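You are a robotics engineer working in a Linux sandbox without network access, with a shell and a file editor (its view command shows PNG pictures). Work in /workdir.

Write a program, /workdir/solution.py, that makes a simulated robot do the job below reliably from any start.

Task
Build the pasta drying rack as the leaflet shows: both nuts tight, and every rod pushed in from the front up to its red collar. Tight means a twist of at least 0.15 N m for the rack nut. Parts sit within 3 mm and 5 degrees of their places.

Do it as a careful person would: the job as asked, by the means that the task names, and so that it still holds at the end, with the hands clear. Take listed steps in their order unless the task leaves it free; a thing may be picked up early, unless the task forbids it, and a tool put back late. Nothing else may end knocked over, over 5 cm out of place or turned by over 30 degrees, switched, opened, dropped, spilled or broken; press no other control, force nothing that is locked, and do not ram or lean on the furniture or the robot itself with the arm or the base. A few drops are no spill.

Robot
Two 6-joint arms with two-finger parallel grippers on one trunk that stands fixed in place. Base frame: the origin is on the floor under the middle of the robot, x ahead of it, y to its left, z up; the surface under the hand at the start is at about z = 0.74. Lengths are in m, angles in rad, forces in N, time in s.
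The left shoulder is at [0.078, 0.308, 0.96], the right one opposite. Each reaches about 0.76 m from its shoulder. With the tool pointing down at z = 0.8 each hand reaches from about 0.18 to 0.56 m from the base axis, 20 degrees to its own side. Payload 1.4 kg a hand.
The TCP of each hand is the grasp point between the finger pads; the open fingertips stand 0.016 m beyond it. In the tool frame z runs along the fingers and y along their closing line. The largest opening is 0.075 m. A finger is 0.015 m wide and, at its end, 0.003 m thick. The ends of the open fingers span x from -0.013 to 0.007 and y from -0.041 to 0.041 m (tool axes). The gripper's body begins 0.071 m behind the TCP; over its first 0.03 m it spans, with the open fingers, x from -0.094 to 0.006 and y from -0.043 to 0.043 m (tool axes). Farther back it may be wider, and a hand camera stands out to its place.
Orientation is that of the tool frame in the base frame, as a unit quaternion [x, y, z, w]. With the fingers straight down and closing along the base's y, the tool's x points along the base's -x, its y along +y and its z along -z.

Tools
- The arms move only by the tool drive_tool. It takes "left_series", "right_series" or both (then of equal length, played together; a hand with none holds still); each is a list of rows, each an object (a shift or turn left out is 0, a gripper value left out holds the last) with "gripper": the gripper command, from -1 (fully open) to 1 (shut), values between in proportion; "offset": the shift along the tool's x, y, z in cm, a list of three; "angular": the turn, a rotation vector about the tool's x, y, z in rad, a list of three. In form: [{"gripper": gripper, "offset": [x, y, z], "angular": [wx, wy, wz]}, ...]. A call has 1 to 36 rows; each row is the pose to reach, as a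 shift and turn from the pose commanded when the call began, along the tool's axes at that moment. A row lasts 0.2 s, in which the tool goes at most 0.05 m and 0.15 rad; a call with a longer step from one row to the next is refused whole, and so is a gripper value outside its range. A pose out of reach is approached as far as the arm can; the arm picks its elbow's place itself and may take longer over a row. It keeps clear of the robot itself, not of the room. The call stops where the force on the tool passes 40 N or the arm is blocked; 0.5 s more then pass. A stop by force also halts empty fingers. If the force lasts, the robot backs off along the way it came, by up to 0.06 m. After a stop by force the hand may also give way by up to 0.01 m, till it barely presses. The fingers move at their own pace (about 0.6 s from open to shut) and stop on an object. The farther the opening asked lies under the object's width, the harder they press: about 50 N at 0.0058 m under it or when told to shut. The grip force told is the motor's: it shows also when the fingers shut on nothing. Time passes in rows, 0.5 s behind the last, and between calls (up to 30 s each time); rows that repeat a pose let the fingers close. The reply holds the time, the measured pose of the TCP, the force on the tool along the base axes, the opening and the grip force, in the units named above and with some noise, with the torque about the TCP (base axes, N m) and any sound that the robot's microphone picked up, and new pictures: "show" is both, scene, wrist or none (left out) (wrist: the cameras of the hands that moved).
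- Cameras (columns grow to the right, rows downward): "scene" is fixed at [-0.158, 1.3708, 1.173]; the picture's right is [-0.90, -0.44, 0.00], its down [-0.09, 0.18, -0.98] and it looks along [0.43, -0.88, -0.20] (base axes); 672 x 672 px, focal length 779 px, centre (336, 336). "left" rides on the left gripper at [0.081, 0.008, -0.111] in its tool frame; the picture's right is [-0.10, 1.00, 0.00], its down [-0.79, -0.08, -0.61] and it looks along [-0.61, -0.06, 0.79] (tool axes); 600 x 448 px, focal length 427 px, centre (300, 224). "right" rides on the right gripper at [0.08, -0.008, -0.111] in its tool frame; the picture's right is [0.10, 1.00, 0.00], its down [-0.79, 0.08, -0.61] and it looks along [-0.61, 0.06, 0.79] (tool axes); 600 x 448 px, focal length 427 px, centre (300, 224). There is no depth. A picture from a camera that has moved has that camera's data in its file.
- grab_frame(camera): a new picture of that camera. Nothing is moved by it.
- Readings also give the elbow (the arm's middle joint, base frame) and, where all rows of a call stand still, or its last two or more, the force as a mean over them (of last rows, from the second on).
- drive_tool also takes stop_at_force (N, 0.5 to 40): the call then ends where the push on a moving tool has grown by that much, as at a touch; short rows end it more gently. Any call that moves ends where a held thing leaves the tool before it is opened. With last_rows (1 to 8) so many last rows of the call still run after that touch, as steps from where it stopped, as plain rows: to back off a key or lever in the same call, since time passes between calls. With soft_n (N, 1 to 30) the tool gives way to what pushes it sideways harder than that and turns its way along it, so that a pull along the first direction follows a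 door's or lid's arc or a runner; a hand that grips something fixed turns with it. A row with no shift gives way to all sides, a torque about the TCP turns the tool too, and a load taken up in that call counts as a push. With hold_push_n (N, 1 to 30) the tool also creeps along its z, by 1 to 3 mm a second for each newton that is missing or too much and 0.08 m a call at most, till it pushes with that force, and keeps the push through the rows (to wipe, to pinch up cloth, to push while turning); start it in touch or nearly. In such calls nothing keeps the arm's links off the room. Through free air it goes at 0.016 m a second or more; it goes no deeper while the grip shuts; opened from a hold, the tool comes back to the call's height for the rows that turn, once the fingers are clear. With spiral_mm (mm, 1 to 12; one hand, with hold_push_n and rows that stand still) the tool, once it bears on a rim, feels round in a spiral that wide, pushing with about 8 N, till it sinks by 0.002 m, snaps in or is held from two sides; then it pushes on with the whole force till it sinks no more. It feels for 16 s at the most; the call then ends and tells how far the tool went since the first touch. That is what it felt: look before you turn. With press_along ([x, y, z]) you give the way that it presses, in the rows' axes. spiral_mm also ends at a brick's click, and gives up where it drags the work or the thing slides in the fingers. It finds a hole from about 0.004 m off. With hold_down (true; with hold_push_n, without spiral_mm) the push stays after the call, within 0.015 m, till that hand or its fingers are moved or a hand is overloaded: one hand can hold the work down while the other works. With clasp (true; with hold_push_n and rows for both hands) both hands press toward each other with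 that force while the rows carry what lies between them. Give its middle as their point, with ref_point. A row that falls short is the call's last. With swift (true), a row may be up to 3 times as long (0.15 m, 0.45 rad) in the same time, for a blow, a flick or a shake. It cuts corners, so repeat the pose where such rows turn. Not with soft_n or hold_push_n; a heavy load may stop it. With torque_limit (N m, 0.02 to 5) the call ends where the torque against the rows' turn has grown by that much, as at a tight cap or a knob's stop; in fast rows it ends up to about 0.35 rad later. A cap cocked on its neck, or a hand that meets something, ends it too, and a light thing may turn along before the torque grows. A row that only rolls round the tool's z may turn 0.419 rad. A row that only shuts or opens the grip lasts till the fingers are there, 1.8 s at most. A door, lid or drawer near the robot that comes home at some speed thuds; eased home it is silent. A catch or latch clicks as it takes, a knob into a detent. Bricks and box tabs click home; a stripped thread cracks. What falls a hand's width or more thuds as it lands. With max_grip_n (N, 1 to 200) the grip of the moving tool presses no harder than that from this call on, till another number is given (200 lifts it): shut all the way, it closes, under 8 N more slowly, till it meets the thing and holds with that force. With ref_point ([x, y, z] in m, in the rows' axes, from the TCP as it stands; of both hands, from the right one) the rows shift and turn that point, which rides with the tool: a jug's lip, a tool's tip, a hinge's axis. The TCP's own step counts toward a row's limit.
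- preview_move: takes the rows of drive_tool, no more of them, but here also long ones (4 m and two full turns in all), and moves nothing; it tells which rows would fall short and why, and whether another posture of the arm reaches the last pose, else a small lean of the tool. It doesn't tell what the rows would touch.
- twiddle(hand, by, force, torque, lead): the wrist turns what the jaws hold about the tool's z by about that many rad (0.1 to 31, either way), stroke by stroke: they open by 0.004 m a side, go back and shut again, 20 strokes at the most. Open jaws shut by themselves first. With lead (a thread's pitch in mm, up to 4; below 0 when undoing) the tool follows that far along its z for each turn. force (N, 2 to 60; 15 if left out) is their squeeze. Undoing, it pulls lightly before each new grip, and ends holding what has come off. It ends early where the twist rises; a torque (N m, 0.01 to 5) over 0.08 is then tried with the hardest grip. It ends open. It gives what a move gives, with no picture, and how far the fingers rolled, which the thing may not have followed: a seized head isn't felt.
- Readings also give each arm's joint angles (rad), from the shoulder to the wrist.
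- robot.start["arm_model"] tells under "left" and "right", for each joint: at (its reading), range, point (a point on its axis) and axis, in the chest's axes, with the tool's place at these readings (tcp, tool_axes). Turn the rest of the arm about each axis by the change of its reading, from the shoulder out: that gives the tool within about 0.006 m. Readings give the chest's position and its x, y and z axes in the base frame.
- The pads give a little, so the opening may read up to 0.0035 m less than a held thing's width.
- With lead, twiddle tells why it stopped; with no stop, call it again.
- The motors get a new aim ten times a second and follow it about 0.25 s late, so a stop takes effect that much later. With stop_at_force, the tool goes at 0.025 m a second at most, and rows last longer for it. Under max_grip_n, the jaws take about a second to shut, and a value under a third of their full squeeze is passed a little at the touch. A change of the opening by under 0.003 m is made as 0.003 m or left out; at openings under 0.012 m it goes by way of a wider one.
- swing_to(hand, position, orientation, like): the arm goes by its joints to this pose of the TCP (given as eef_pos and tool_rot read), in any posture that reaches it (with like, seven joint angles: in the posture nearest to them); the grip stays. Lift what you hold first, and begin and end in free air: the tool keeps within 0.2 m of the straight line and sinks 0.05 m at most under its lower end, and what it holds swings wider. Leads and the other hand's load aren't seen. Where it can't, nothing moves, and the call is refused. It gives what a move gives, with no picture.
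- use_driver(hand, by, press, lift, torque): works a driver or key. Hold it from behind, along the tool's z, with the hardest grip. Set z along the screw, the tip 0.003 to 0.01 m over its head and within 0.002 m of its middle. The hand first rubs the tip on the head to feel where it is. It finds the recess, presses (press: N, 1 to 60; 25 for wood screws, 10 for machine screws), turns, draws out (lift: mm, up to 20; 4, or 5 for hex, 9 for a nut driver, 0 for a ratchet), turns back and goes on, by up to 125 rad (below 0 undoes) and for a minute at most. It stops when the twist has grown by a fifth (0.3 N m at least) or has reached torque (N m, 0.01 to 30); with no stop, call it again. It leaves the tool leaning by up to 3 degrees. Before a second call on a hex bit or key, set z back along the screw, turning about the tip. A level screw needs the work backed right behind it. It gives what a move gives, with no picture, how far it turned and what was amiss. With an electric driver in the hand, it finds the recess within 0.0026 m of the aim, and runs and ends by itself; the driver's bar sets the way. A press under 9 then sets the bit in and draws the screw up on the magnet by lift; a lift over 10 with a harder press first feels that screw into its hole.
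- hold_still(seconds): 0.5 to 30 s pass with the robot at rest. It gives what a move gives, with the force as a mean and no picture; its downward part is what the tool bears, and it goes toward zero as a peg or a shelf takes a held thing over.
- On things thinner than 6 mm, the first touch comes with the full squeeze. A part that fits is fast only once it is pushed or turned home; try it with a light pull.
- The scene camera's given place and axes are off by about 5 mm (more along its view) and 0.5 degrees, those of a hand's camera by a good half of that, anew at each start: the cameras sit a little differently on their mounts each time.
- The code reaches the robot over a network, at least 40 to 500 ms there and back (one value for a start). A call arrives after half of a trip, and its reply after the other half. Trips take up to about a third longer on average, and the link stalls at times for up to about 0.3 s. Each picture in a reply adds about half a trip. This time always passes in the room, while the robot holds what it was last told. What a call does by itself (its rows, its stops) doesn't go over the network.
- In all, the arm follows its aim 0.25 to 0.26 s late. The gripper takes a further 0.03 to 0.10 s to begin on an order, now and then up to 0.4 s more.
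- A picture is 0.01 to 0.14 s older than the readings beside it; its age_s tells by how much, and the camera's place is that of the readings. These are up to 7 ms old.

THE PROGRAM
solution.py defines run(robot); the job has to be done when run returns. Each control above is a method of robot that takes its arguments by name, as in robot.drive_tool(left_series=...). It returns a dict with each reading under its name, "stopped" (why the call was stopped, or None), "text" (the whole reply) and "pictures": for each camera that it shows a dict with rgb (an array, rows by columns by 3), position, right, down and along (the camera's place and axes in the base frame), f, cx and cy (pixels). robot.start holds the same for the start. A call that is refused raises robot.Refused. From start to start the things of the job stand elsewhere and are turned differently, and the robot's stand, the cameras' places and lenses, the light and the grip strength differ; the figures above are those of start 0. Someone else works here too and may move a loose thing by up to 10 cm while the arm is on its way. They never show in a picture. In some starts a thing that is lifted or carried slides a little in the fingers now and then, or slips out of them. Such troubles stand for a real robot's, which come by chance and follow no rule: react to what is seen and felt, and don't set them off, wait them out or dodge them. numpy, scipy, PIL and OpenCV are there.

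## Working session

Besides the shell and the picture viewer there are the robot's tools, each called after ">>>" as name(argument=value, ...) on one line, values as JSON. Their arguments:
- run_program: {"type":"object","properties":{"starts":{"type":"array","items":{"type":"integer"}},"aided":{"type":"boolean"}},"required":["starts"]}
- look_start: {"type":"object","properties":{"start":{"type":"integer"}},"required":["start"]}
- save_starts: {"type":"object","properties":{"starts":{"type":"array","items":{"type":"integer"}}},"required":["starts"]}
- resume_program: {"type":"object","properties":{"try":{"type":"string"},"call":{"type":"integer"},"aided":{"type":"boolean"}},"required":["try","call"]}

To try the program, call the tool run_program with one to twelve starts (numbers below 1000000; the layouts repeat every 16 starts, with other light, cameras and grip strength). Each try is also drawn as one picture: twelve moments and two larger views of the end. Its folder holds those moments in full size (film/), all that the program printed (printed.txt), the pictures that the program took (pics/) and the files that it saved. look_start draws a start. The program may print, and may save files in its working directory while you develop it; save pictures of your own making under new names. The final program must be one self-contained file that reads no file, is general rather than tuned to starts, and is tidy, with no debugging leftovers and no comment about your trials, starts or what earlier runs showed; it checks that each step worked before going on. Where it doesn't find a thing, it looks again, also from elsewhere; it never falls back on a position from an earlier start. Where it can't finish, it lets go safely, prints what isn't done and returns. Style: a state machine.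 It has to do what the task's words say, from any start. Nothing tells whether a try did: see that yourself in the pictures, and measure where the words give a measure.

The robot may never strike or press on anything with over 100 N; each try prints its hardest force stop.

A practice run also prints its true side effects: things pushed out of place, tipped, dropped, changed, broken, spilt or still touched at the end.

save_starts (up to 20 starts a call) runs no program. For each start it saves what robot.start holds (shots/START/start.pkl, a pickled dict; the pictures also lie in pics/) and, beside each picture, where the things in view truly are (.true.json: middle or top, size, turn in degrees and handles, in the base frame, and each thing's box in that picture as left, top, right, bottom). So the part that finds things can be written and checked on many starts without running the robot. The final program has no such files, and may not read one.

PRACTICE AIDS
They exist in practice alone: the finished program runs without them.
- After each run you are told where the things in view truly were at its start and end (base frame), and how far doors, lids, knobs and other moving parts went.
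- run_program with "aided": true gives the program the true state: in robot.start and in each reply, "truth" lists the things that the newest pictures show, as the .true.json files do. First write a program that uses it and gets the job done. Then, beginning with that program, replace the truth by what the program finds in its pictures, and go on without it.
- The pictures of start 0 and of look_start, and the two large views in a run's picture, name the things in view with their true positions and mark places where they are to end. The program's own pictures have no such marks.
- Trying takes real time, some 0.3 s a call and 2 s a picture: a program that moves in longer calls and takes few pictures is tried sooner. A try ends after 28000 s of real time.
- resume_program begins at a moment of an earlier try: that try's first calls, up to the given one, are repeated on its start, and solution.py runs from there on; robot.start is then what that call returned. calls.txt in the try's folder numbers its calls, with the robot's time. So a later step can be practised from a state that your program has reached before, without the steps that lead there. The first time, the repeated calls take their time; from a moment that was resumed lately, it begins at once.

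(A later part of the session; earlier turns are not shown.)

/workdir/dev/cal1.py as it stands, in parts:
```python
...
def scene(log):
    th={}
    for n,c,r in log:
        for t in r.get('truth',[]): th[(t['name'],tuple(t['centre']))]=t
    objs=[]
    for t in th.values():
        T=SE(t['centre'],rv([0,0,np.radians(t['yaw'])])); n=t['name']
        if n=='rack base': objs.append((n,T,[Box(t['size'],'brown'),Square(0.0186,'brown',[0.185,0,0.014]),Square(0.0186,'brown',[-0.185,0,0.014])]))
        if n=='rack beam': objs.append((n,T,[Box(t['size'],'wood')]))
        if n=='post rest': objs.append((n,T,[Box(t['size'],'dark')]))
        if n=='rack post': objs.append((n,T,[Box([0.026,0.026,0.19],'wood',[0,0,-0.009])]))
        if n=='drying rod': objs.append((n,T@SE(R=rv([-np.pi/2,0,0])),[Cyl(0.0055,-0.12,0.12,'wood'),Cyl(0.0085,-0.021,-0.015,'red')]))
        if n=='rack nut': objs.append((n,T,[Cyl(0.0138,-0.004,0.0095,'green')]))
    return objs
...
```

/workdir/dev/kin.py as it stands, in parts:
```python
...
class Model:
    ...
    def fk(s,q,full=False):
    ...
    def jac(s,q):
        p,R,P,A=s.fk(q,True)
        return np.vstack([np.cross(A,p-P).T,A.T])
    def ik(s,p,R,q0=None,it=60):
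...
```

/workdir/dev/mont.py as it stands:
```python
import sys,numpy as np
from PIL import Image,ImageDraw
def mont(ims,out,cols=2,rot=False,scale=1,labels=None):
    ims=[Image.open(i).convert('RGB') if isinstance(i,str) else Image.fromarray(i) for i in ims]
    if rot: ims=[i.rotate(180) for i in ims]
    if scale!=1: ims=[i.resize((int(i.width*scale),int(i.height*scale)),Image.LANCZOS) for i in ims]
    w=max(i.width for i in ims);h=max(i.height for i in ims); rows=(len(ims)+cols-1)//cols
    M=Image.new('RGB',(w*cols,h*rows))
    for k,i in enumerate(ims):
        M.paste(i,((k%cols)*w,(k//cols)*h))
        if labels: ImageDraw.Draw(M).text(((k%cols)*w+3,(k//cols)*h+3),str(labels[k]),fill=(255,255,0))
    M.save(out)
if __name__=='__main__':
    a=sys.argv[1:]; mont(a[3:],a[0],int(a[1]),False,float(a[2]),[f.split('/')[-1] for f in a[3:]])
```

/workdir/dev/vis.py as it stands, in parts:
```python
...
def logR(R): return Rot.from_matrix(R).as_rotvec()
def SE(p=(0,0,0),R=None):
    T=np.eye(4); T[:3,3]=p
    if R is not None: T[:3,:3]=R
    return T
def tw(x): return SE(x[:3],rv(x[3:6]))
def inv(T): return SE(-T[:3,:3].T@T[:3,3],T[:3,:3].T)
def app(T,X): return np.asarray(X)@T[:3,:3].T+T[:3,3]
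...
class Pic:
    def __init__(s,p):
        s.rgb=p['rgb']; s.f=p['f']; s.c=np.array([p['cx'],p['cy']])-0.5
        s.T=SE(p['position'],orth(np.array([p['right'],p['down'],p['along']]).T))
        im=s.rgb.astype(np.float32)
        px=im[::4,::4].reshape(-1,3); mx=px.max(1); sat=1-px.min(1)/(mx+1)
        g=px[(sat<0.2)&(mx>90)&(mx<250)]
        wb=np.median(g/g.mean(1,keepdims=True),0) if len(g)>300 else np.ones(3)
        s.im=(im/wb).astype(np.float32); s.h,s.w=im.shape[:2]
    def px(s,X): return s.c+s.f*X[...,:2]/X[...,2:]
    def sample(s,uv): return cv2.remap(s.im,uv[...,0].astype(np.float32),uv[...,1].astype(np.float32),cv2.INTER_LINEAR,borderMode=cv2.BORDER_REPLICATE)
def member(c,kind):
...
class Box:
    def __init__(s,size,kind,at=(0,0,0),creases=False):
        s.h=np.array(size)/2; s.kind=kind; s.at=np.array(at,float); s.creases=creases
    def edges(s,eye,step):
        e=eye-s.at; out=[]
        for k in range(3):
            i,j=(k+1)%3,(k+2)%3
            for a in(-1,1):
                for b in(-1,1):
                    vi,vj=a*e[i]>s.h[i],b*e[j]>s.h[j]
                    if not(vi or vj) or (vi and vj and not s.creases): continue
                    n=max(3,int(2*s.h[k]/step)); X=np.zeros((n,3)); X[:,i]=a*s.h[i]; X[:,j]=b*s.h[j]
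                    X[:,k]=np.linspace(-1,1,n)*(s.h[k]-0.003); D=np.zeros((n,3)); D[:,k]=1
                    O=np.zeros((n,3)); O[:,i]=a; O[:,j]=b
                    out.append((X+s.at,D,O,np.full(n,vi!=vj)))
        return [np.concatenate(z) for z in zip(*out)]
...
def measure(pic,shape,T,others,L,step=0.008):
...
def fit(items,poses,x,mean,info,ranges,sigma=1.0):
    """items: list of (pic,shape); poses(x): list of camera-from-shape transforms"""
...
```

View /tmp/a.png

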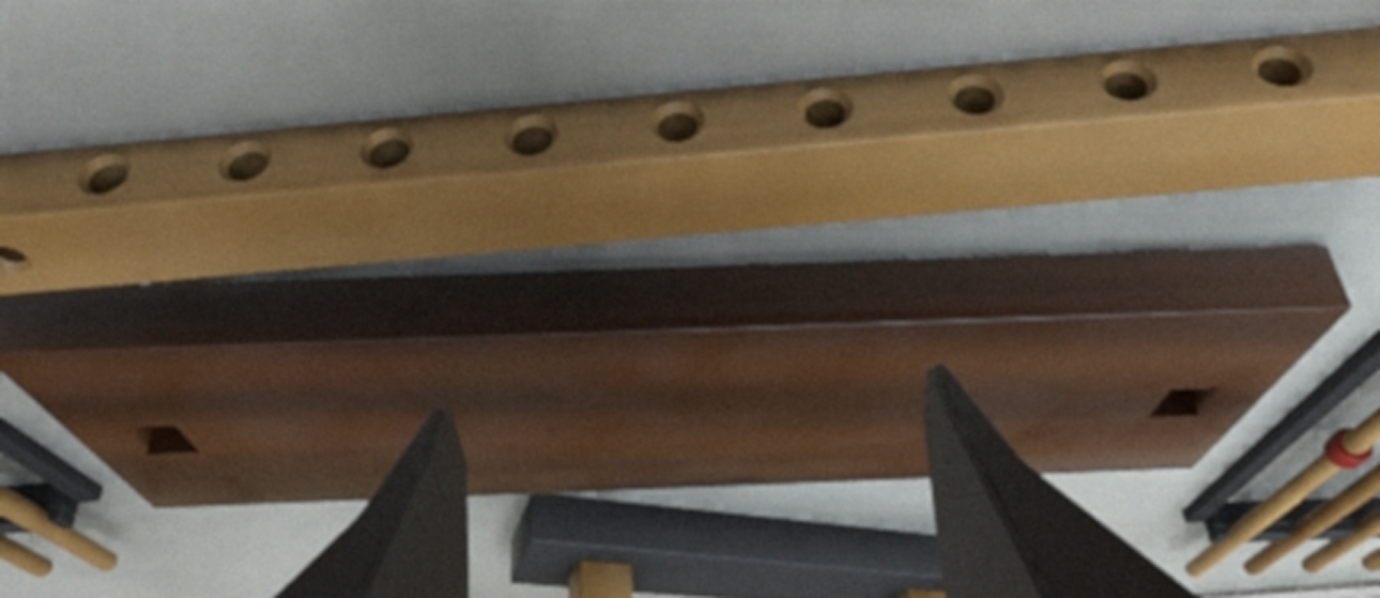

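```bash
cd /workdir/dev && cat > cal2.py <<'E'
import pickle,sys,time
from vis import *
from cal1 import scene
from kin import Model
np.set_printoptions(precision=2,suppress=True,linewidth=170)
def skewJ(g,Xc): return np.c_[g,np.cross(Xc,g)]
log=pickle.load(open(sys.argv[1],'rb')); objs=scene(log)
objs=[[n,T,S,T.copy()] for n,T,S in objs]
P=[(cam,Pic(p),r,c) for n,c,r in log[1:] for cam,p in r.get('pictures',{}).items() if cam!='scene']
C=[]
for cam,pic,r,c in P:
    items=[(pic,s) for n,T,S,_ in objs for s in S]
    def poses(x):
        Ci=inv(pic.T@tw(x)); return [Ci@T for n,T,S,_ in objs for s in S]
    info=np.diag(1/np.array([0.006]*3+[0.05]*3)**2)
    x,H,M=fit(items,poses,np.zeros(6),np.zeros(6),info,[40,40,20,12],sigma=2)
    C.append(pic.T@tw(x))
N=len(P); K=6*N+9*len(objs); xo=np.zeros((len(objs),9))
def OT(j): return objs[j][3]@tw(xo[j,:6])@np.diag(np.r_[1+xo[j,6:],1])
for L,cc in [(10,4),(8,2.5),(6,1.5),(4,1),(3,0.7),(3,0.7),(3,0.7)]:
    H=np.zeros((K,K)); b=np.zeros(K); HC=[]; res={}; st=[]
    for i,(cam,pic,r,c) in enumerate(P):
        Ci=inv(C[i]); Ts=[Ci@OT(j) for j in range(len(objs))]; oth=[(s,Ts[j]) for j,o in enumerate(objs) for s in o[2]]; W=0
        for j,o in enumerate(objs):
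            for k,s in enumerate(o[2]):
                m=measure(pic,s,Ts[j],oth,L)
                if not m: continue
                Xc=app(Ts[j],m['X']); n=m['n']; g=np.c_[n,-(n*Xc[:,:2]).sum(1)/Xc[:,2]]*(pic.f/Xc[:,2:])
                go=g@Ts[j][:3,:3]; J=np.c_[-skewJ(g,Xc),skewJ(go,m['X']),go*m['X']]
                w=m['s']/(1+(m['d']/cc)**2)**2; kk=w.argmax(1); ar=np.arange(len(w)); w=w[ar,kk]; d=m['d'][ar,kk]
                ix=np.r_[6*i:6*i+6,6*N+9*j:6*N+9*j+9]; H[np.ix_(ix,ix)]+=J.T@(J*w[:,None])/cc**2; b[ix]+=J.T@(w*d)/cc**2
                res.setdefault((o[0],k),[]).append(np.c_[w,d,d*Xc[:,2]/pic.f*1000,m['s'][ar,kk]]); W+=w.sum()
        st.append(W); HC.append(H[6*i:6*i+6,6*i:6*i+6].copy())
        H[6*i:6*i+6,6*i:6*i+6]+=np.diag(1/np.array([0.02]*3+[0.1]*3)**2)
    for j,o in enumerate(objs):
        sd=np.array([3e-4,3e-4,1e-4,1e-5,1e-5,5e-3,1e-6,1e-6,1e-6])
        if o[0]=='drying rod': sd=np.array([3e-4,3e-4,3e-4,1e-3,5e-3,1e-5,1e-6,1e-6,1e-6]); sd[6:8]=0.1
        if o[0]=='rack post': sd[2]=0.005
        if o[0]=='rack nut': sd[6:8]=0.1
        ix=np.arange(6*N+9*j,6*N+9*j+9); H[ix,ix]+=10/sd**2; b[ix]-=10*xo[j]/sd**2
    dx=np.linalg.solve(H,b); C=[C[i]@tw(dx[6*i:6*i+6]) for i in range(N)]; xo+=dx[6*N:].reshape(-1,9)
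for k,v in res.items():
    v=np.concatenate(v); ok=v[:,3]>0.5; print(k,len(v),ok.sum(),'px med/mad',np.median(v[ok,1]).round(2),np.median(np.abs(v[ok,1]-np.median(v[ok,1]))).round(2),'mm',np.median(v[ok,2]).round(2))
for j,o in enumerate(objs): print(o[0],xo[j,:3]*1000,np.degrees(xo[j,3:6]),xo[j,6:])
print(np.array(st).round())
pickle.dump(dict(start={k:v for k,v in log[0][2].items() if k!='pictures'},objs=[(o[0],OT(j)) for j,o in enumerate(objs)],data=[(cam,pic.T,C[i],HC[i],{k:v for k,v in r.items() if k!='pictures'},c) for i,(cam,pic,r,c) in enumerate(P)]),open(sys.argv[2],'wb'))
E
export OMP_NUM_THREADS=1; python3 cal2.py ../runs/004_start3/log.pkl c3.pkl > o3.txt & python3 cal2.py ../runs/004_start0/log.pkl c0.pkl; wait; cat o3.txt
```

```text
('rack base', 0) 5959 2498 px med/mad -0.1 0.15 mm -0.08
('rack base', 1) 753 573 px med/mad -0.29 0.75 mm -0.23
('rack post', 0) 3361 912 px med/mad -0.51 0.47 mm -0.48
('rack beam', 0) 3324 1668 px med/mad -0.06 0.24 mm -0.05
('drying rod', 0) 10235 2855 px med/mad -0.18 0.19 mm -0.21
('drying rod', 1) 1564 547 px med/mad 0.31 0.37 mm 0.37
('post rest', 0) 3414 2074 px med/mad -0.49 0.39 mm -0.47
('rack base', 2) 895 640 px med/mad -0.19 0.71 mm -0.18
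('rack nut', 0) 379 228 px med/mad -0.1 0.32 mm -0.1
rack base [ 0.03  0.18 -0.07] [0.   0.   0.36] [ 0. -0. -0.]
rack post [ 0.14 -0.02  1.95] [ 0.   -0.   -0.01] [-0. -0. -0.]
rack post [0.06 0.01 1.52] [ 0.   -0.    0.03] [-0. -0. -0.]
rack beam [ 0.02 -0.81 -0.  ] [ 0.   -0.   -0.38] [ 0. -0. -0.]
drying rod [0.06 0.13 0.01] [ 0.   -0.01  0.  ] [-0.03 -0.11 -0.  ]
drying rod [-0.16 -0.16 -0.05] [-0.   -0.02 -0.  ] [-0.05 -0.1  -0.  ]
drying rod [-0.06 -0.01 -0.08] [-0.   -0.02 -0.  ] [-0.08 -0.1  -0.  ]
drying rod [-0.15 -0.1   0.07] [-0.   -0.01  0.  ] [-0.08 -0.1  -0.  ]
drying rod [ 0.07 -0.22  0.15] [-0.01  0.19 -0.  ] [-0.09 -0.08 -0.  ]
drying rod [ 0.16 -0.15  0.05] [-0.01  0.14  0.  ] [-0.09 -0.09 -0.  ]
drying rod [ 0.06 -0.05  0.05] [-0.   0.1  0. ] [-0.07 -0.09 -0.  ]
drying rod [-0.    0.02  0.03] [-0.    0.06  0.  ] [-0.04 -0.08 -0.  ]
drying rod [-0.05  0.14  0.02] [-0.    0.05 -0.  ] [-0.02 -0.1  -0.  ]
rack nut [ 0.   -0.04  0.  ] [-0.  0.  0.] [ 0.   -0.03 -0.  ]
post rest [0.18 0.71 0.04] [-0.   -0.    0.24] [-0. -0. -0.]
rack nut [-0.02 -0.01 -0.01] [-0.  0. -0.] [-0.06 -0.02 -0.  ]
[ 80. 110. 290. 161. 105. 140. 159.  94. 129. 116. 169. 155. 115. 208. 119. 230. 170. 261.  91. 161. 238. 275. 177. 168. 161. 213. 106.  77. 137. 112. 156. 119. 114.
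  95.  91. 127.  47. 177.  85.  77. 120. 136.  75.  85. 129. 149.  84. 146. 153.  86.  86. 142.]
('rack base', 0) 6239 2696 px med/mad -0.12 0.13 mm -0.11
('rack base', 1) 934 773 px med/mad -0.05 0.72 mm -0.04
('rack base', 2) 912 799 px med/mad 0.05 0.76 mm 0.05
('rack post', 0) 4307 897 px med/mad -0.48 0.41 mm -0.46
('rack beam', 0) 4116 2751 px med/mad -0.46 0.41 mm -0.38
('drying rod', 0) 11676 4992 px med/mad -0.18 0.21 mm -0.2
('drying rod', 1) 1756 958 px med/mad 0.26 0.27 mm 0.24
('post rest', 0) 3636 2078 px med/mad -0.58 0.48 mm -0.64
('rack nut', 0) 200 98 px med/mad -0.16 0.58 mm -0.22
rack base [ 0.06 -0.17 -0.1 ] [-0.   -0.   -0.18] [-0. -0. -0.]
rack post [-0.25  0.04  1.64] [0.   0.   0.05] [-0. -0. -0.]
rack post [-0.02 -0.06  1.27] [-0.    0.    0.03] [-0. -0. -0.]
rack beam [-0.07 -0.66 -0.06] [0.   0.   0.31] [-0. -0. -0.]
drying rod [-0.2   0.08  0.01] [ 0.   -0.14 -0.  ] [-0.07 -0.14 -0.  ]
drying rod [-0.12 -0.12 -0.01] [-0.01 -0.17 -0.  ] [-0.09 -0.1  -0.  ]
drying rod [-0.14 -0.12  0.02] [-0.01 -0.16  0.  ] [-0.09 -0.12 -0.  ]
drying rod [-0.1  -0.22  0.07] [-0.01 -0.19  0.  ] [-0.1 -0.1 -0. ]
drying rod [ 0.23 -0.22 -0.05] [-0.01  0.27  0.  ] [-0.09 -0.09 -0.  ]
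drying rod [ 0.15 -0.11 -0.09] [-0.01  0.27  0.  ] [-0.09 -0.09 -0.  ]
drying rod [ 0.11 -0.05  0.11] [-0.    0.28 -0.  ] [-0.08 -0.08 -0.  ]
drying rod [ 0.16 -0.14 -0.06] [-0.    0.14  0.  ] [-0.03 -0.08 -0.  ]
drying rod [-0.02  0.09  0.05] [ 0.    0.07 -0.  ] [-0.02 -0.12 -0.  ]
rack nut [-0.   -0.03 -0.  ] [-0. -0.  0.] [-0.   -0.02 -0.  ]
rack nut [-0.01 -0.01 -0.  ] [ 0.  0. -0.] [-0.01 -0.03 -0.  ]
post rest [-0.06  0.68  0.07] [-0.    0.    0.02] [-0. -0. -0.]
[169. 217. 139. 100. 177. 183. 260. 274. 162. 170. 156. 127. 158. 225. 183. 268. 101. 141. 231.  69. 100.  97. 168. 139. 178. 165. 128. 195. 187. 251. 167. 145. 189.
 144.  93. 138. 247. 200. 226. 145. 203. 161. 131.  86. 131. 248. 151. 319. 100. 266. 159. 202.]
```

```bash
cd /workdir/dev && cat > rect.py <<'E'
import pickle,sys
from vis import *
from mont import mont
def load(s):
    log=pickle.load(open(f'../runs/004_start{s}/log.pkl','rb')); c=pickle.load(open(f'c{s}.pkl','rb'))
    P=[Pic(p) for n,_,r in log[1:] for cam,p in r.get('pictures',{}).items() if cam!='scene']
    return P,c
def rectify(P,c,T,u,v,o,half,ppm=10,maxd=0.3,mincos=0.6):
    g=np.mgrid[-half[1]*ppm:half[1]*ppm,-half[0]*ppm:half[0]*ppm][::-1]/ppm/1000+0.5/ppm/1000
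    X=np.array(o)+g[0][...,None]*u+g[1][...,None]*v; acc=[]
    for pic,d in zip(P,c['data']):
        Tc=inv(d[2])@T; Xc=app(Tc,X); eye=inv(Tc)[:3,3]-o
        if Xc[...,2].min()<0.05 or np.linalg.norm(eye)>maxd or eye@np.cross(u,v)/np.linalg.norm(eye)<mincos: continue
        uv=pic.px(Xc); 
        if uv.min()<0 or uv[...,0].max()>599 or uv[...,1].max()>447: continue
        im=pic.sample(uv)
        if member(im,'dark').mean()<0.3: acc.append(im/np.median(im)*110)
    print(len(acc)); im=np.clip(np.median(acc,0),0,255).astype(np.uint8).copy()
    for k in range(-half[0]//5*5,half[0],5): im[:8 if k else 20,(k+half[0])*ppm]=(0,255,255)
    for k in range(-half[1]//5*5,half[1],5): im[(k+half[1])*ppm,:8 if k else 20]=(0,255,255)
    return im
if __name__=='__main__':
  ims=[]
  for s in (0,3):
    P,c=load(s); O=dict(c['objs']); ex,ey,ez=np.eye(3)
    for sg in(1,-1): ims.append(rectify(P,c,O['rack base'],ex,ey,[0.185*sg,0,0.014],(20,20),8,0.35,0.8))
    ims.append(rectify(P,c,O['rack beam'],ex,ey,[0.185,0,0.012],(20,20),8,0.4,0.7))
    try: ims.append(rectify(P,c,O['rack beam'],ex,ez,[-0.152,-0.015,0],(20,20),8,0.5,0.3))
    except Exception as e: ims.append(ims[-1])
  mont(ims,'/tmp/a.png',4)
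E
python3 rect.py
```

```text
7
8
5
0
5
5
7
1
numpy/_core/fromnumeric.py:3860: RuntimeWarning: Mean of empty slice.
  return _methods._mean(a, axis=axis, dtype=dtype,
numpy/_core/_methods.py:144: RuntimeWarning: invalid value encountered in scalar divide
  ret = ret.dtype.type(ret / rcount)
/workdir/dev/rect.py:18: RuntimeWarning: invalid value encountered in cast
  print(len(acc)); im=np.clip(np.median(acc,0),0,255).astype(np.uint8).copy()
```

View /tmp/a.png

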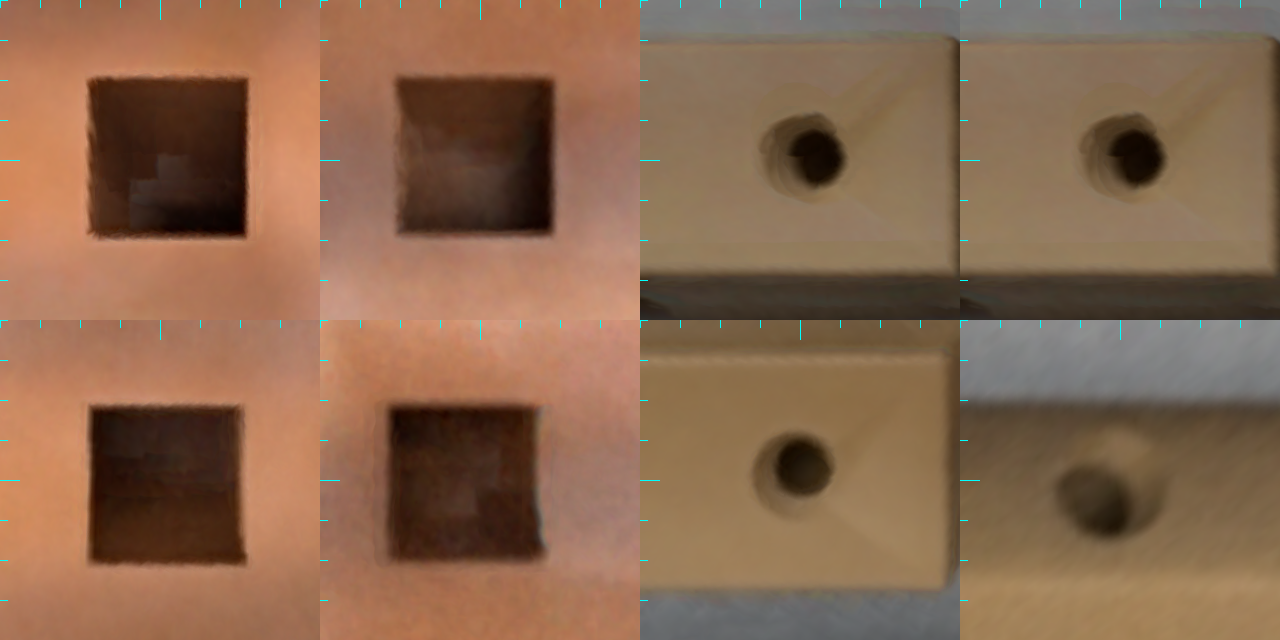

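```bash
cd /workdir/dev && sed -i 's/Square(0.0186,.brown.,\[0.185,0,0.014\]),Square(0.0186,.brown.,\[-0.185,0,0.014\])/Square(0.0193,"brown",[0.186,0,0.014]),Square(0.0193,"brown",[-0.186,0,0.014])/; s/Cyl(0.0055/Cyl(0.005/' cal1.py && python3 - <<'E'
import re
s=open('vis.py').read()
s=s.replace("def __init__(s,size,kind,at=(0,0,0),creases=False):\n        s.h=np.array(size)/2;","def __init__(s,size,kind,at=(0,0,0),creases=False,rho=0.0012):\n        s.rho=rho; s.h=np.array(size)/2;")
s=s.replace("                    out.append((X+s.at,D,O,np.full(n,vi!=vj)))","""                    m=np.cross(D[0],X[0]-e); m*=np.sign(m@O[0])/np.linalg.norm(m)
                    X+=s.rho*((m if vi!=vj else O*0.707)-O)
                    out.append((X+s.at,D,O,np.full(n,vi!=vj)))""")
s=s.replace("vi,vj=a*e[i]>s.h[i],b*e[j]>s.h[j]","vi,vj=a*e[i]>s.h[i],b*e[j]>s.h[j]")
open('vis.py','w').write(s)
E
sed -i "s/Box(t\['size'\],'brown')/Box(t['size'],'brown',rho=0.0008)/" cal1.py
export OMP_NUM_THREADS=1; python3 cal2.py ../runs/004_start3/log.pkl c3.pkl > o3.txt & python3 cal2.py ../runs/004_start0/log.pkl c0.pkl | head -9; wait; head -9 o3.txt
cat > cal3.py <<'E'
import pickle,sys
from vis import *
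from kin import Model
from scipy.optimize import least_squares
np.set_printoptions(precision=1,suppress=True,linewidth=190)
idx=[0,1,3,4,5,6]
def grav(m,q):
    p,R,P,A=m.fk(q,True)
    pts=[(1,(P[1]+P[2])/2,1.3),(2,(P[2]+P[3])/2,1.0),(3,P[4],0.45),(4,P[5],0.4),(5,p+R@[-0.04,0,-0.085],0.7)]
    return np.array([sum(np.cross(c-P[i],[0,0,-9.81*w])@A[i] for k,c,w in pts if k>=i) for i in range(6)])
def load(f,h):
    c=pickle.load(open(f,'rb')); m=Model(c['start'],h); D=[]
    for cam,Tr,Tc,H,r,cmd in c['data']:
        if cam!=h: continue
        q=np.array(r[h+'_joint angles'])[idx]; p,R=m.fk(q); qc,e=m.ik(*cmd[h],q)
        D.append((q,Tr,Tc,H,grav(m,q),qc-q,inv(SE(p,R))@Tr))
    return m,D
def camjac(m,q,Tr):
    p,R,P,A=m.fk(q,True); Rc=Tr[:3,:3]
    return np.vstack([Rc.T@np.cross(A,Tr[:3,3]-P).T,Rc.T@A.T])
if __name__=='__main__':
  for f in sys.argv[1:]:
    for h in('left','right'):
        m,D=load(f,h)
        print(f,h,'mount',np.mean([d[6][:3,3] for d in D],0)*1000,np.std([d[6][:3,3] for d in D],0)*1000)
        for name,feat in [('off',lambda d:np.zeros((6,0))),('flex',lambda d:np.diag(d[4])[:,1:5]),('flex+dir',lambda d:np.c_[np.diag(d[4])[:,1:5],np.diag(np.tanh(d[5]/0.004))]),('flex+sgn',lambda d:np.c_[np.diag(d[4])[:,1:5],np.diag(np.tanh(d[4]/0.05))[:,1:]])]:
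            A=[];b=[];W=[]
            for d in D:
                E=inv(d[1])@d[2]; e=np.r_[E[:3,3],logR(E[:3,:3])]; J=camjac(m,d[0],d[1])
                A.append(np.c_[np.eye(6),J,J@feat(d)]); b.append(e)
                W.append(np.linalg.inv(np.linalg.inv(d[3]+np.eye(6))*4+J@J.T*0.002**2))
            n=A[0].shape[1]; pr=np.diag(1/np.r_[[0.002]*3+[0.004]*3+[0.05]*(n-6)]**2)
            x=np.linalg.solve(sum(a.T@w@a for a,w in zip(A,W))+pr,sum(a.T@w@e for a,w,e in zip(A,W,b)))
            r=np.array([e-a@x for a,e in zip(A,b)]); chi=np.array([e@w@e for e,w in zip(r,W)])
            print('  ',name,'mount',x[:6]*1000,'off',x[6:12]*1000,'rest',x[12:]*1000,'res',1.48*np.median(abs(r),0)*1000,'chi',np.median(chi).round(1))
E
python3 cal3.py c0.pkl c3.pkl
```

```text
('rack base', 0) 5966 2534 px med/mad -0.11 0.12 mm -0.09
('rack base', 1) 750 596 px med/mad -0.17 0.26 mm -0.12
('rack post', 0) 3363 937 px med/mad -0.35 0.2 mm -0.27
('rack beam', 0) 3329 1694 px med/mad -0.0 0.24 mm -0.0
('drying rod', 0) 10304 2891 px med/mad -0.07 0.18 mm -0.09
('drying rod', 1) 1574 532 px med/mad -0.01 0.22 mm -0.01
('post rest', 0) 3409 2079 px med/mad -0.14 0.12 mm -0.12
('rack base', 2) 895 630 px med/mad -0.12 0.32 mm -0.1
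('rack nut', 0) 378 226 px med/mad -0.19 0.34 mm -0.24
('rack base', 0) 6250 2851 px med/mad -0.15 0.1 mm -0.14
('rack base', 1) 932 742 px med/mad 0.04 0.35 mm 0.03
('rack base', 2) 908 818 px med/mad 0.09 0.35 mm 0.07
('rack post', 0) 4303 902 px med/mad -0.34 0.23 mm -0.31
('rack beam', 0) 4121 2784 px med/mad -0.16 0.19 mm -0.12
('drying rod', 0) 11871 5052 px med/mad -0.08 0.21 mm -0.09
('drying rod', 1) 1775 916 px med/mad -0.02 0.22 mm -0.02
('post rest', 0) 3634 2077 px med/mad -0.26 0.17 mm -0.27
('rack nut', 0) 199 97 px med/mad -0.24 0.61 mm -0.31
c0.pkl left mount [  82.3    8.6 -110.7] [0.5 0.5 0.3]
   off mount [-3.   7.3 -6.6  0.9 -0.5  2.7] off [ 21.5 -32.5  48.9 -77.   17.   37.3] rest [] res [2.  2.9 2.4 3.8 4.  6. ] chi 23.5
   flex mount [-2.2  5.3 -4.9 -0.3 -2.6  0.5] off [ 24.1 -68.   72.9 -69.5  20.5  39.8] rest [ 4.5 -6.1  8.9 -3.4] res [2.1 2.  1.3 5.1 4.7 6.2] chi 19.3
   flex+dir mount [-2.2  5.  -5.3 -0.2 -2.   0.8] off [ 24.3 -71.2  79.1 -70.8  20.   40.2] rest [ 5.2 -7.6 12.9 -8.1 -4.2 -2.8 -1.   1.3 -1.6  0.3] res [1.6 2.  1.  5.4 5.2 4. ] chi 15.8
   flex+sgn mount [-2.2  5.2 -4.9  0.4 -3.4 -0.2] off [ 24.3 -34.3  42.8 -71.8  20.9  40.2] rest [  4.5  -8.5   5.9 -31.2 -34.3  42.8   3.1   5.7  52. ] res [2.1 1.9 1.1 4.5 6.  6.7] chi 18.3
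c0.pkl right mount [  80.4   -8.3 -111.4] [0.4 0.2 0.2]
   off mount [  0.4   0.3   0.2 -12.2  -0.1  -0.2] off [-23.9  20.5 -19.3  38.8 -35.6 -38.4] rest [] res [1.3 1.9 1.6 3.4 7.  3.2] chi 12.2
   flex mount [ 0.6  0.9 -0.9 -9.7 -1.  -1.1] off [-24.6  30.6 -70.   34.1 -36.8 -38.9] rest [ -1.2  10.3  -1.8 -30.5] res [1.4 1.5 1.4 3.7 5.7 3.3] chi 10.1
   flex+dir mount [  0.6   0.8  -1.7 -10.3  -0.9  -1.1] off [-23.5  35.1 -69.   35.3 -36.5 -38.4] rest [ -1.4   9.8  -6.2 -28.1  -3.6   0.2   0.5  -2.8  -0.4  -1.8] res [1.1 1.3 1.2 4.2 5.1 3.4] chi 8.9
   flex+sgn mount [ 0.7  1.  -0.9 -9.8 -0.9 -1.1] off [-24.8  15.4 -36.3  34.3 -36.8 -39. ] rest [ -1.2  10.8  -4.7 -32.   15.4 -36.3   1.    0.3 -25.1] res [1.4 1.5 1.4 3.4 5.6 3.5] chi 10.0
c3.pkl left mount [  79.5    9.1 -110.6] [0.7 0.3 0.3]
   off mount [ -2.9   1.5 -11.6  -4.    2.6   3.8] off [ 17.4 -13.8  19.6 -27.9  32.4  18.1] rest [] res [1.5 1.9 1.2 2.2 3.  4.5] chi 13.3
   flex mount [-2.8 -0.4 -9.8 -4.5  1.8  3.1] off [ 17.8 -33.7  25.4 -24.2  33.5  18.5] rest [ 2.1 -2.1 11.9  1.1] res [1.7 1.6 0.8 3.4 3.1 3.6] chi 10.2
   flex+dir mount [ -3.   -0.5 -10.2  -4.8   1.9   3.3] off [ 17.5 -32.2  25.5 -24.9  33.3  18.5] rest [ 2.1 -2.4 13.2 -1.8 -2.2 -1.  -1.7 -0.6 -1.  -0.1] res [1.6 1.2 0.6 3.4 3.5 3.4] chi 10.0
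   flex+sgn mount [-2.8 -0.5 -9.8 -4.7  1.7  3. ] off [ 17.8 -17.   13.7 -24.   33.8  18.4] rest [  2.1  -2.5  12.6 -13.9 -17.   13.7  -0.2   2.7   7.4] res [1.6 1.6 0.8 3.3 2.5 4. ] chi 9.8
c3.pkl right mount [  80.4   -7.9 -111.5] [0.2 0.3 0.3]
   off mount [ 3.2  1.5 -1.4 -9.1 -3.2 -4.5] off [-1.2 -0.2  4.6  0.5  6.7 -1.9] rest [] res [1.6 1.5 1.1 3.9 2.8 3.5] chi 7.2
   flex mount [ 3.1  0.5 -0.3 -8.6 -3.2 -4.5] off [ -0.7 -14.4  -8.2   1.    7.1  -1.4] rest [ 1.4  1.8  9.5 -2.5] res [1.6 1.2 0.7 3.  3.7 3.6] chi 6.3
   flex+dir mount [ 3.1  0.3 -1.  -8.6 -3.3 -4.5] off [ -0.1 -15.1 -12.7  -0.2   7.3  -1.2] rest [ 1.7  2.4  9.8 -5.8 -3.4 -1.9 -0.5  0.5 -1.2 -1.6] res [1.5 1.  0.8 2.3 2.3 2.7] chi 5.5
   flex+sgn mount [ 3.2  0.5 -0.1 -9.8 -3.  -4.3] off [-0.8 -7.  -4.5 -1.   7.2 -1.5] rest [  1.4   1.9   9.4 -14.2  -7.   -4.5   2.8   3.1 -14.8] res [1.6 1.2 0.7 2.8 3.4 3.3] chi 6.1
```

```bash
cd /workdir/dev && cat > cal4.py <<'E'
from cal3 import *
def blocks(m,d):
    q,Tr=d[0],d[1]; J=camjac(m,q,Tr); Rc=Tr[:3,:3]; p,R,P,A=m.fk(q,True)
    u=lambda v:v/np.linalg.norm(v)
    tr=lambda vs:np.vstack([Rc.T@np.array(vs).T,np.zeros((3,len(vs)))])
    ro=lambda vs,c:np.vstack([Rc.T@np.cross(vs,Tr[:3,3]-c).T,Rc.T@np.array(vs).T])
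    return dict(mount_t=np.eye(6)[:,:3],mount_r=np.eye(6)[:,3:],off=J,flex=(J*d[4])[:,1:3],flexw=(J*d[4])[:,3:],dir=J*np.tanh(d[5]/0.004),dir1=(J*np.tanh(d[5]/0.004))[:,:1],gain=J*(q-m.at),
      quad=J*(q-m.at)**2,base_t=tr(np.eye(3)),base_r=ro(np.eye(3)[:2],P[0]),link=tr([u(P[2]-P[1]),u(P[3]-P[2]),u(P[4]-P[3])]),twist=ro([u(P[2]-P[1]),u(P[3]-P[2])],P[2]),sgn=(J*np.tanh(d[4]/0.03))[:,3:],
      tool_t=tr(R.T),sin2=np.c_[J*np.sin(4*q),J*np.cos(4*q)])
S=[load(f,h) for f in sys.argv[1:] for h in('left','right')]
B=[[blocks(m,d) for d in D] for m,D in S]
def nll(sd,noise,full=False):
    tot=0; out=[]
    for (m,D),Bs in zip(S,B):
        A=np.vstack([np.hstack([b[k]*s for k,s in sd.items()]) for b in Bs]); Kk=A@A.T; e=[]
        for i,d in enumerate(D):
            E=inv(d[1])@d[2]; e.append(np.r_[E[:3,3],logR(E[:3,:3])]); J=Bs[i]['off']
            Kk[6*i:6*i+6,6*i:6*i+6]+=np.linalg.inv(d[3]+np.eye(6))*noise[0]**2+J@np.diag(noise[1:]**2)@J.T
        e=np.concatenate(e); L=np.linalg.cholesky(Kk); z=np.linalg.solve(L,e); tot+=0.5*z@z+np.log(np.diag(L)).sum()
        out.append(A.T@np.linalg.solve(L.T,z))
    return out if full else tot
sd={k:0.003 for k in B[0][0]}; sd['off']=0.03; noise=np.r_[3,[0.002]*6]
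best=nll(sd,noise)
for it in range(7):
    for k in list(sd)+list(range(7)):
        for f in(1.6,1/1.6):
            s2=dict(sd); n2=noise.copy()
            if isinstance(k,str): s2[k]*=f
            else: n2[k]*=f
            v=nll(s2,n2)
            if v<best-0.01: best,sd,noise=v,s2,n2; break
print(best,{k:round(v*1000,1) for k,v in sd.items()},noise*1000)
o=nll(sd,noise,True); a=0
for k,s in sd.items():
    n=B[0][0][k].shape[1]; s2=dict(sd); s2[k]=1e-9; g=nll(s2,noise)-best
    if g>1.5: print(k,round(g,1),*[x[a:a+n]*s*1000 for x in o])
    a+=n
E
python3 cal4.py c0.pkl c3.pkl
```

```text
-3905.587455151304 {'mount_t': 3.0, 'mount_r': 4.8, 'off': 18.8, 'flex': 0.7, 'flexw': 12.3, 'dir': 0.5, 'dir1': 3.0, 'gain': 0.5, 'quad': 0.1, 'base_t': 4.8, 'base_r': 19.7, 'link': 0.5, 'twist': 0.1, 'sgn': 1.2, 'tool_t': 1.9, 'sin2': 0.2} [1875.     1.3    0.1    0.2    0.5    0.1    0.1]
mount_t 8.0 [ 0.3  4.  -1.2] [ 1.2 -0.4 -1.7] [-0.4  1.8 -7. ] [ 2.2  1.1 -1. ]
mount_r 244.2 [ 3.9 -0.6 -1.4] [-8.6  2.1 -0.9] [0.3 2.  1.1] [-5.5 -3.6 -3.9]
off 5377.0 [  0.6  -0.4   0.3 -60.7  11.3  14. ] [ -9.5  15.6   8.8  27.  -44.5 -21.9] [  7.3   4.1  -2.4 -22.7  27.2   8. ] [-2.5 10.3  2.7  2.4 -5.9 -1.4]
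flex 44.2 [ 1.  -0.1] [0.7 0.3] [0.8 0.1] [ 0.9 -0.5]
flexw 57.7 [ 7.7 12.4 -0.8] [ 7.7 19.2 -0.1] [5.3 9.1 1.5] [ 7.2 11.1 -1.9]
dir 69.1 [-0.1 -0.2  0.  -0.2 -1.  -0.3] [-0.1 -0.6 -0.1 -0.3 -0.7 -0.2] [-0.1 -0.3 -0.  -0.2 -1.  -0.2] [-0.1 -0.6 -0.1  0.  -0.9 -0.5]
dir1 45.4 [-2.8] [-3.1] [-2.8] [-2.9]
base_t 1233.6 [-14.6  -2.1  -0.7] [11.3 -1.6 -0.3] [-6.9 -2.3 -2.4] [ 1.3 -0.3 -2.9]
base_r 640.8 [ -3.1 -17. ] [  1.9 -26.6] [ -2.  -17.8] [ -1.1 -26.7]
link 3.2 [ 0.6  0.2 -0.2] [-0.5  0.5 -0.2] [-0.3  0.3  0.1] [ 0.2 -0.  -0.1]
sgn 28.4 [ 1.8  0.8 -0.2] [ 1.1  0.2 -0. ] [1.4 0.7 0.5] [ 0.   1.2 -0.6]
```

```bash
cd /workdir/dev && cat > an2.py <<'E'
import pickle,numpy as np
from kin import *
from cal3 import grav
np.set_printoptions(precision=2,suppress=True,linewidth=170)
idx=[0,1,3,4,5,6]
for s in(0,3):
  log=pickle.load(open(f'../runs/004_start{s}/log.pkl','rb'))
  for h in('left','right'):
    m=Model(log[0][2],h); D=[]; prev=None
    for n,c,r in log[1:]:
        q=np.array(r[h+'_joint angles'])[idx]; qc,e=m.ik(c[h][0],c[h][1],q)
        if prev is not None and np.abs(qc-prev[1]).max()>1e-3 and e<1e-3 and np.abs(q-qc).max()<0.06:
            tau=m.jac(q).T@np.r_[r[h+'_ft_force'],r[h+'_ft_torque']]
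            D.append(np.r_[q-qc,tau,q-prev[0],grav(m,q),n=='step'])
        prev=(q,qc)
    D=np.array(D); print(s,h,len(D))
    for j in range(6):
        A=np.c_[D[:,j],np.ones(len(D))]; k=np.linalg.lstsq(A,D[:,6+j],rcond=None)[0]
        big=(np.abs(D[:,12+j])>0.05); sg=np.sign(D[big,12+j]); B=np.c_[sg,np.ones(big.sum())]; f=np.linalg.lstsq(B,-D[big,j],rcond=None)[0]
        sm=(np.abs(D[:,12+j])>0.0015)&(D[:,-1]>0); sg2=np.sign(D[sm,12+j]); B2=np.c_[sg2,np.ones(sm.sum())]; f2=np.linalg.lstsq(B2,-D[sm,j],rcond=None)[0]
        print('  J',j+1,'kp,b',k,'res',(A@k-D[:,6+j]).std().round(2),'| band,bias mrad',f*1000,'sd',((B@f+D[big,j]).std()*1000).round(1),'| small',f2*1000,((B2@f2+D[sm,j]).std()*1000).round(1))
E
python3 an2.py
```

```text
0 left 89
  J 1 kp,b [25.95  0.03] res 0.23 | band,bias mrad [5.28 0.03] sd 3.6 | small [3.95 0.66] 3.0
  J 2 kp,b [-26.53   0.15] res 0.38 | band,bias mrad [10.81 -1.53] sd 5.4 | small [ 5.75 -1.85] 2.8
  J 3 kp,b [109.67  -0.14] res 0.66 | band,bias mrad [ 8.02 -1.75] sd 7.2 | small [ 8.27 -3.1 ] 4.0
  J 4 kp,b [-9.08  0.01] res 0.79 | band,bias mrad [6.33 0.95] sd 7.3 | small [7.16 2.16] 7.3
  J 5 kp,b [-4.32 -0.02] res 0.15 | band,bias mrad [ 5.12 -2.13] sd 5.6 | small [5.54 0.67] 2.0
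  J 6 kp,b [ 8.91 -0.02] res 0.08 | band,bias mrad [ 8.33 -1.  ] sd 3.8 | small [ 6.   -0.27] 2.9
0 right 88
  J 1 kp,b [36.56 -0.02] res 0.22 | band,bias mrad [ 6.65 -0.29] sd 3.4 | small [2.87 0.71] 3.8
  J 2 kp,b [-25.31   0.07] res 0.33 | band,bias mrad [ 9.66 -0.1 ] sd 5.7 | small [ 7.43 -1.16] 3.4
  J 3 kp,b [114.14   0.01] res 0.61 | band,bias mrad [ 7.84 -1.05] sd 6.0 | small [ 9.2  -0.89] 2.9
  J 4 kp,b [-33.87   0.05] res 0.74 | band,bias mrad [4.57 2.22] sd 4.7 | small [6.06 0.79] 3.1
  J 5 kp,b [-15.88  -0.03] res 0.14 | band,bias mrad [3.88 1.  ] sd 5.2 | small [4.7  0.26] 2.4
  J 6 kp,b [10.17 -0.02] res 0.09 | band,bias mrad [6.99 1.53] sd 3.7 | small [ 5.45 -1.25] 2.4
3 left 89
  J 1 kp,b [52.01 -0.05] res 0.23 | band,bias mrad [ 6.   -1.05] sd 3.0 | small [ 3.92 -2.08] 2.3
  J 2 kp,b [-31.36   0.07] res 0.38 | band,bias mrad [10.78  3.19] sd 6.7 | small [6.71 0.4 ] 2.8
  J 3 kp,b [106.91  -0.2 ] res 0.53 | band,bias mrad [10.74 -6.26] sd 7.8 | small [ 8.78 -2.07] 4.2
  J 4 kp,b [-24.49   0.09] res 0.75 | band,bias mrad [7.24 2.88] sd 6.7 | small [9.06 1.66] 2.5
  J 5 kp,b [-14.64  -0.03] res 0.17 | band,bias mrad [ 5.95 -0.8 ] sd 5.3 | small [6.13 0.87] 2.3
  J 6 kp,b [11.24  0.  ] res 0.1 | band,bias mrad [ 6.99 -0.08] sd 3.4 | small [5.98 2.21] 1.8
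3 right 88
  J 1 kp,b [43.03 -0.07] res 0.23 | band,bias mrad [ 5.13 -0.4 ] sd 2.4 | small [ 2.73 -1.82] 3.2
  J 2 kp,b [-32.3    0.04] res 0.47 | band,bias mrad [12.28  3.74] sd 5.8 | small [7.46 1.67] 2.9
  J 3 kp,b [93.55 -0.23] res 0.68 | band,bias mrad [ 9.89 -6.5 ] sd 11.0 | small [10.94 -3.98] 2.3
  J 4 kp,b [-23.42   0.11] res 0.82 | band,bias mrad [6.18 4.01] sd 8.7 | small [ 9.06 -0.27] 2.6
  J 5 kp,b [-14.55  -0.01] res 0.14 | band,bias mrad [6.25 1.15] sd 3.3 | small [ 4.25 -1.87] 3.3
  J 6 kp,b [12.05 -0.01] res 0.09 | band,bias mrad [ 6.63 -0.2 ] sd 3.5 | small [ 4.7  -0.23] 2.8
```

```bash
cd /workdir/dev && cat > an3.py <<'E'
import pickle,numpy as np
from kin import *
np.set_printoptions(precision=1,suppress=True,linewidth=170)
idx=[0,1,3,4,5,6]; D=[]
for s in(0,3):
  log=pickle.load(open(f'../runs/004_start{s}/log.pkl','rb'))
  for h in('left',):
    m=Model(log[0][2],h)
    for n,c,r in log[1:]:
        q=np.array(r[h+'_joint angles'])[idx]; qc,e=m.ik(c[h][0],c[h][1],q)
        if e<1e-3 and np.abs(q-qc).max()<0.06:
            J=m.jac(q); F=np.r_[r[h+'_ft_force'],r[h+'_ft_torque']]
            D.append(np.r_[q-qc,J[:3].T@F[:3],J[3:].T@F[3:]])
D=np.array(D)
for sg in(1,-1):
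    t=D[:,6:12]+sg*D[:,12:]; K=np.linalg.lstsq(D[:,:6],t,rcond=None)[0]; print(K.T,(D[:,:6]@K-t).std(0)*100)
E
python3 an3.py
```

```text
[[ 26.4  -0.2  -4.9  -2.1   0.4   9.4]
 [-10.9   3.   40.1  -1.1   7.5   2.1]
 [-43.6 -24.5  86.9  10.3  -6.5  15. ]
 [-26.7 -29.8  45.6   9.8  -1.9   2.4]
 [-15.   -0.2   0.4   1.5  11.  -13.3]
 [  1.5  -0.3  -1.7  -2.2  -4.9  11.8]] [18.9 18.5 47.1 31.7 11.3  7.4]
[[ 22.5  -1.1  -5.4  -3.7   2.3  23.3]
 [-12.4   2.2  38.4 -11.4   8.3   3.6]
 [-45.1 -25.4  85.2  -0.   -5.7  16.5]
 [-28.3 -30.7  43.8  -0.6  -1.1   3.9]
 [-14.2   0.3   0.7   2.   -2.5 -13.5]
 [  4.9  -0.1  -1.2  -0.1  -4.7  -0.3]] [20.8 20.8 49.4 33.8 12.1  6.5]
```

```bash
cd /workdir; df -h . | tail -1; du -sh runs/*
```

```text
/dev/vda        252G  1.6G   80G   2% /
1.4M	runs/002_start1
24M	runs/003_start0
66M	runs/004_start0
67M	runs/004_start3
```

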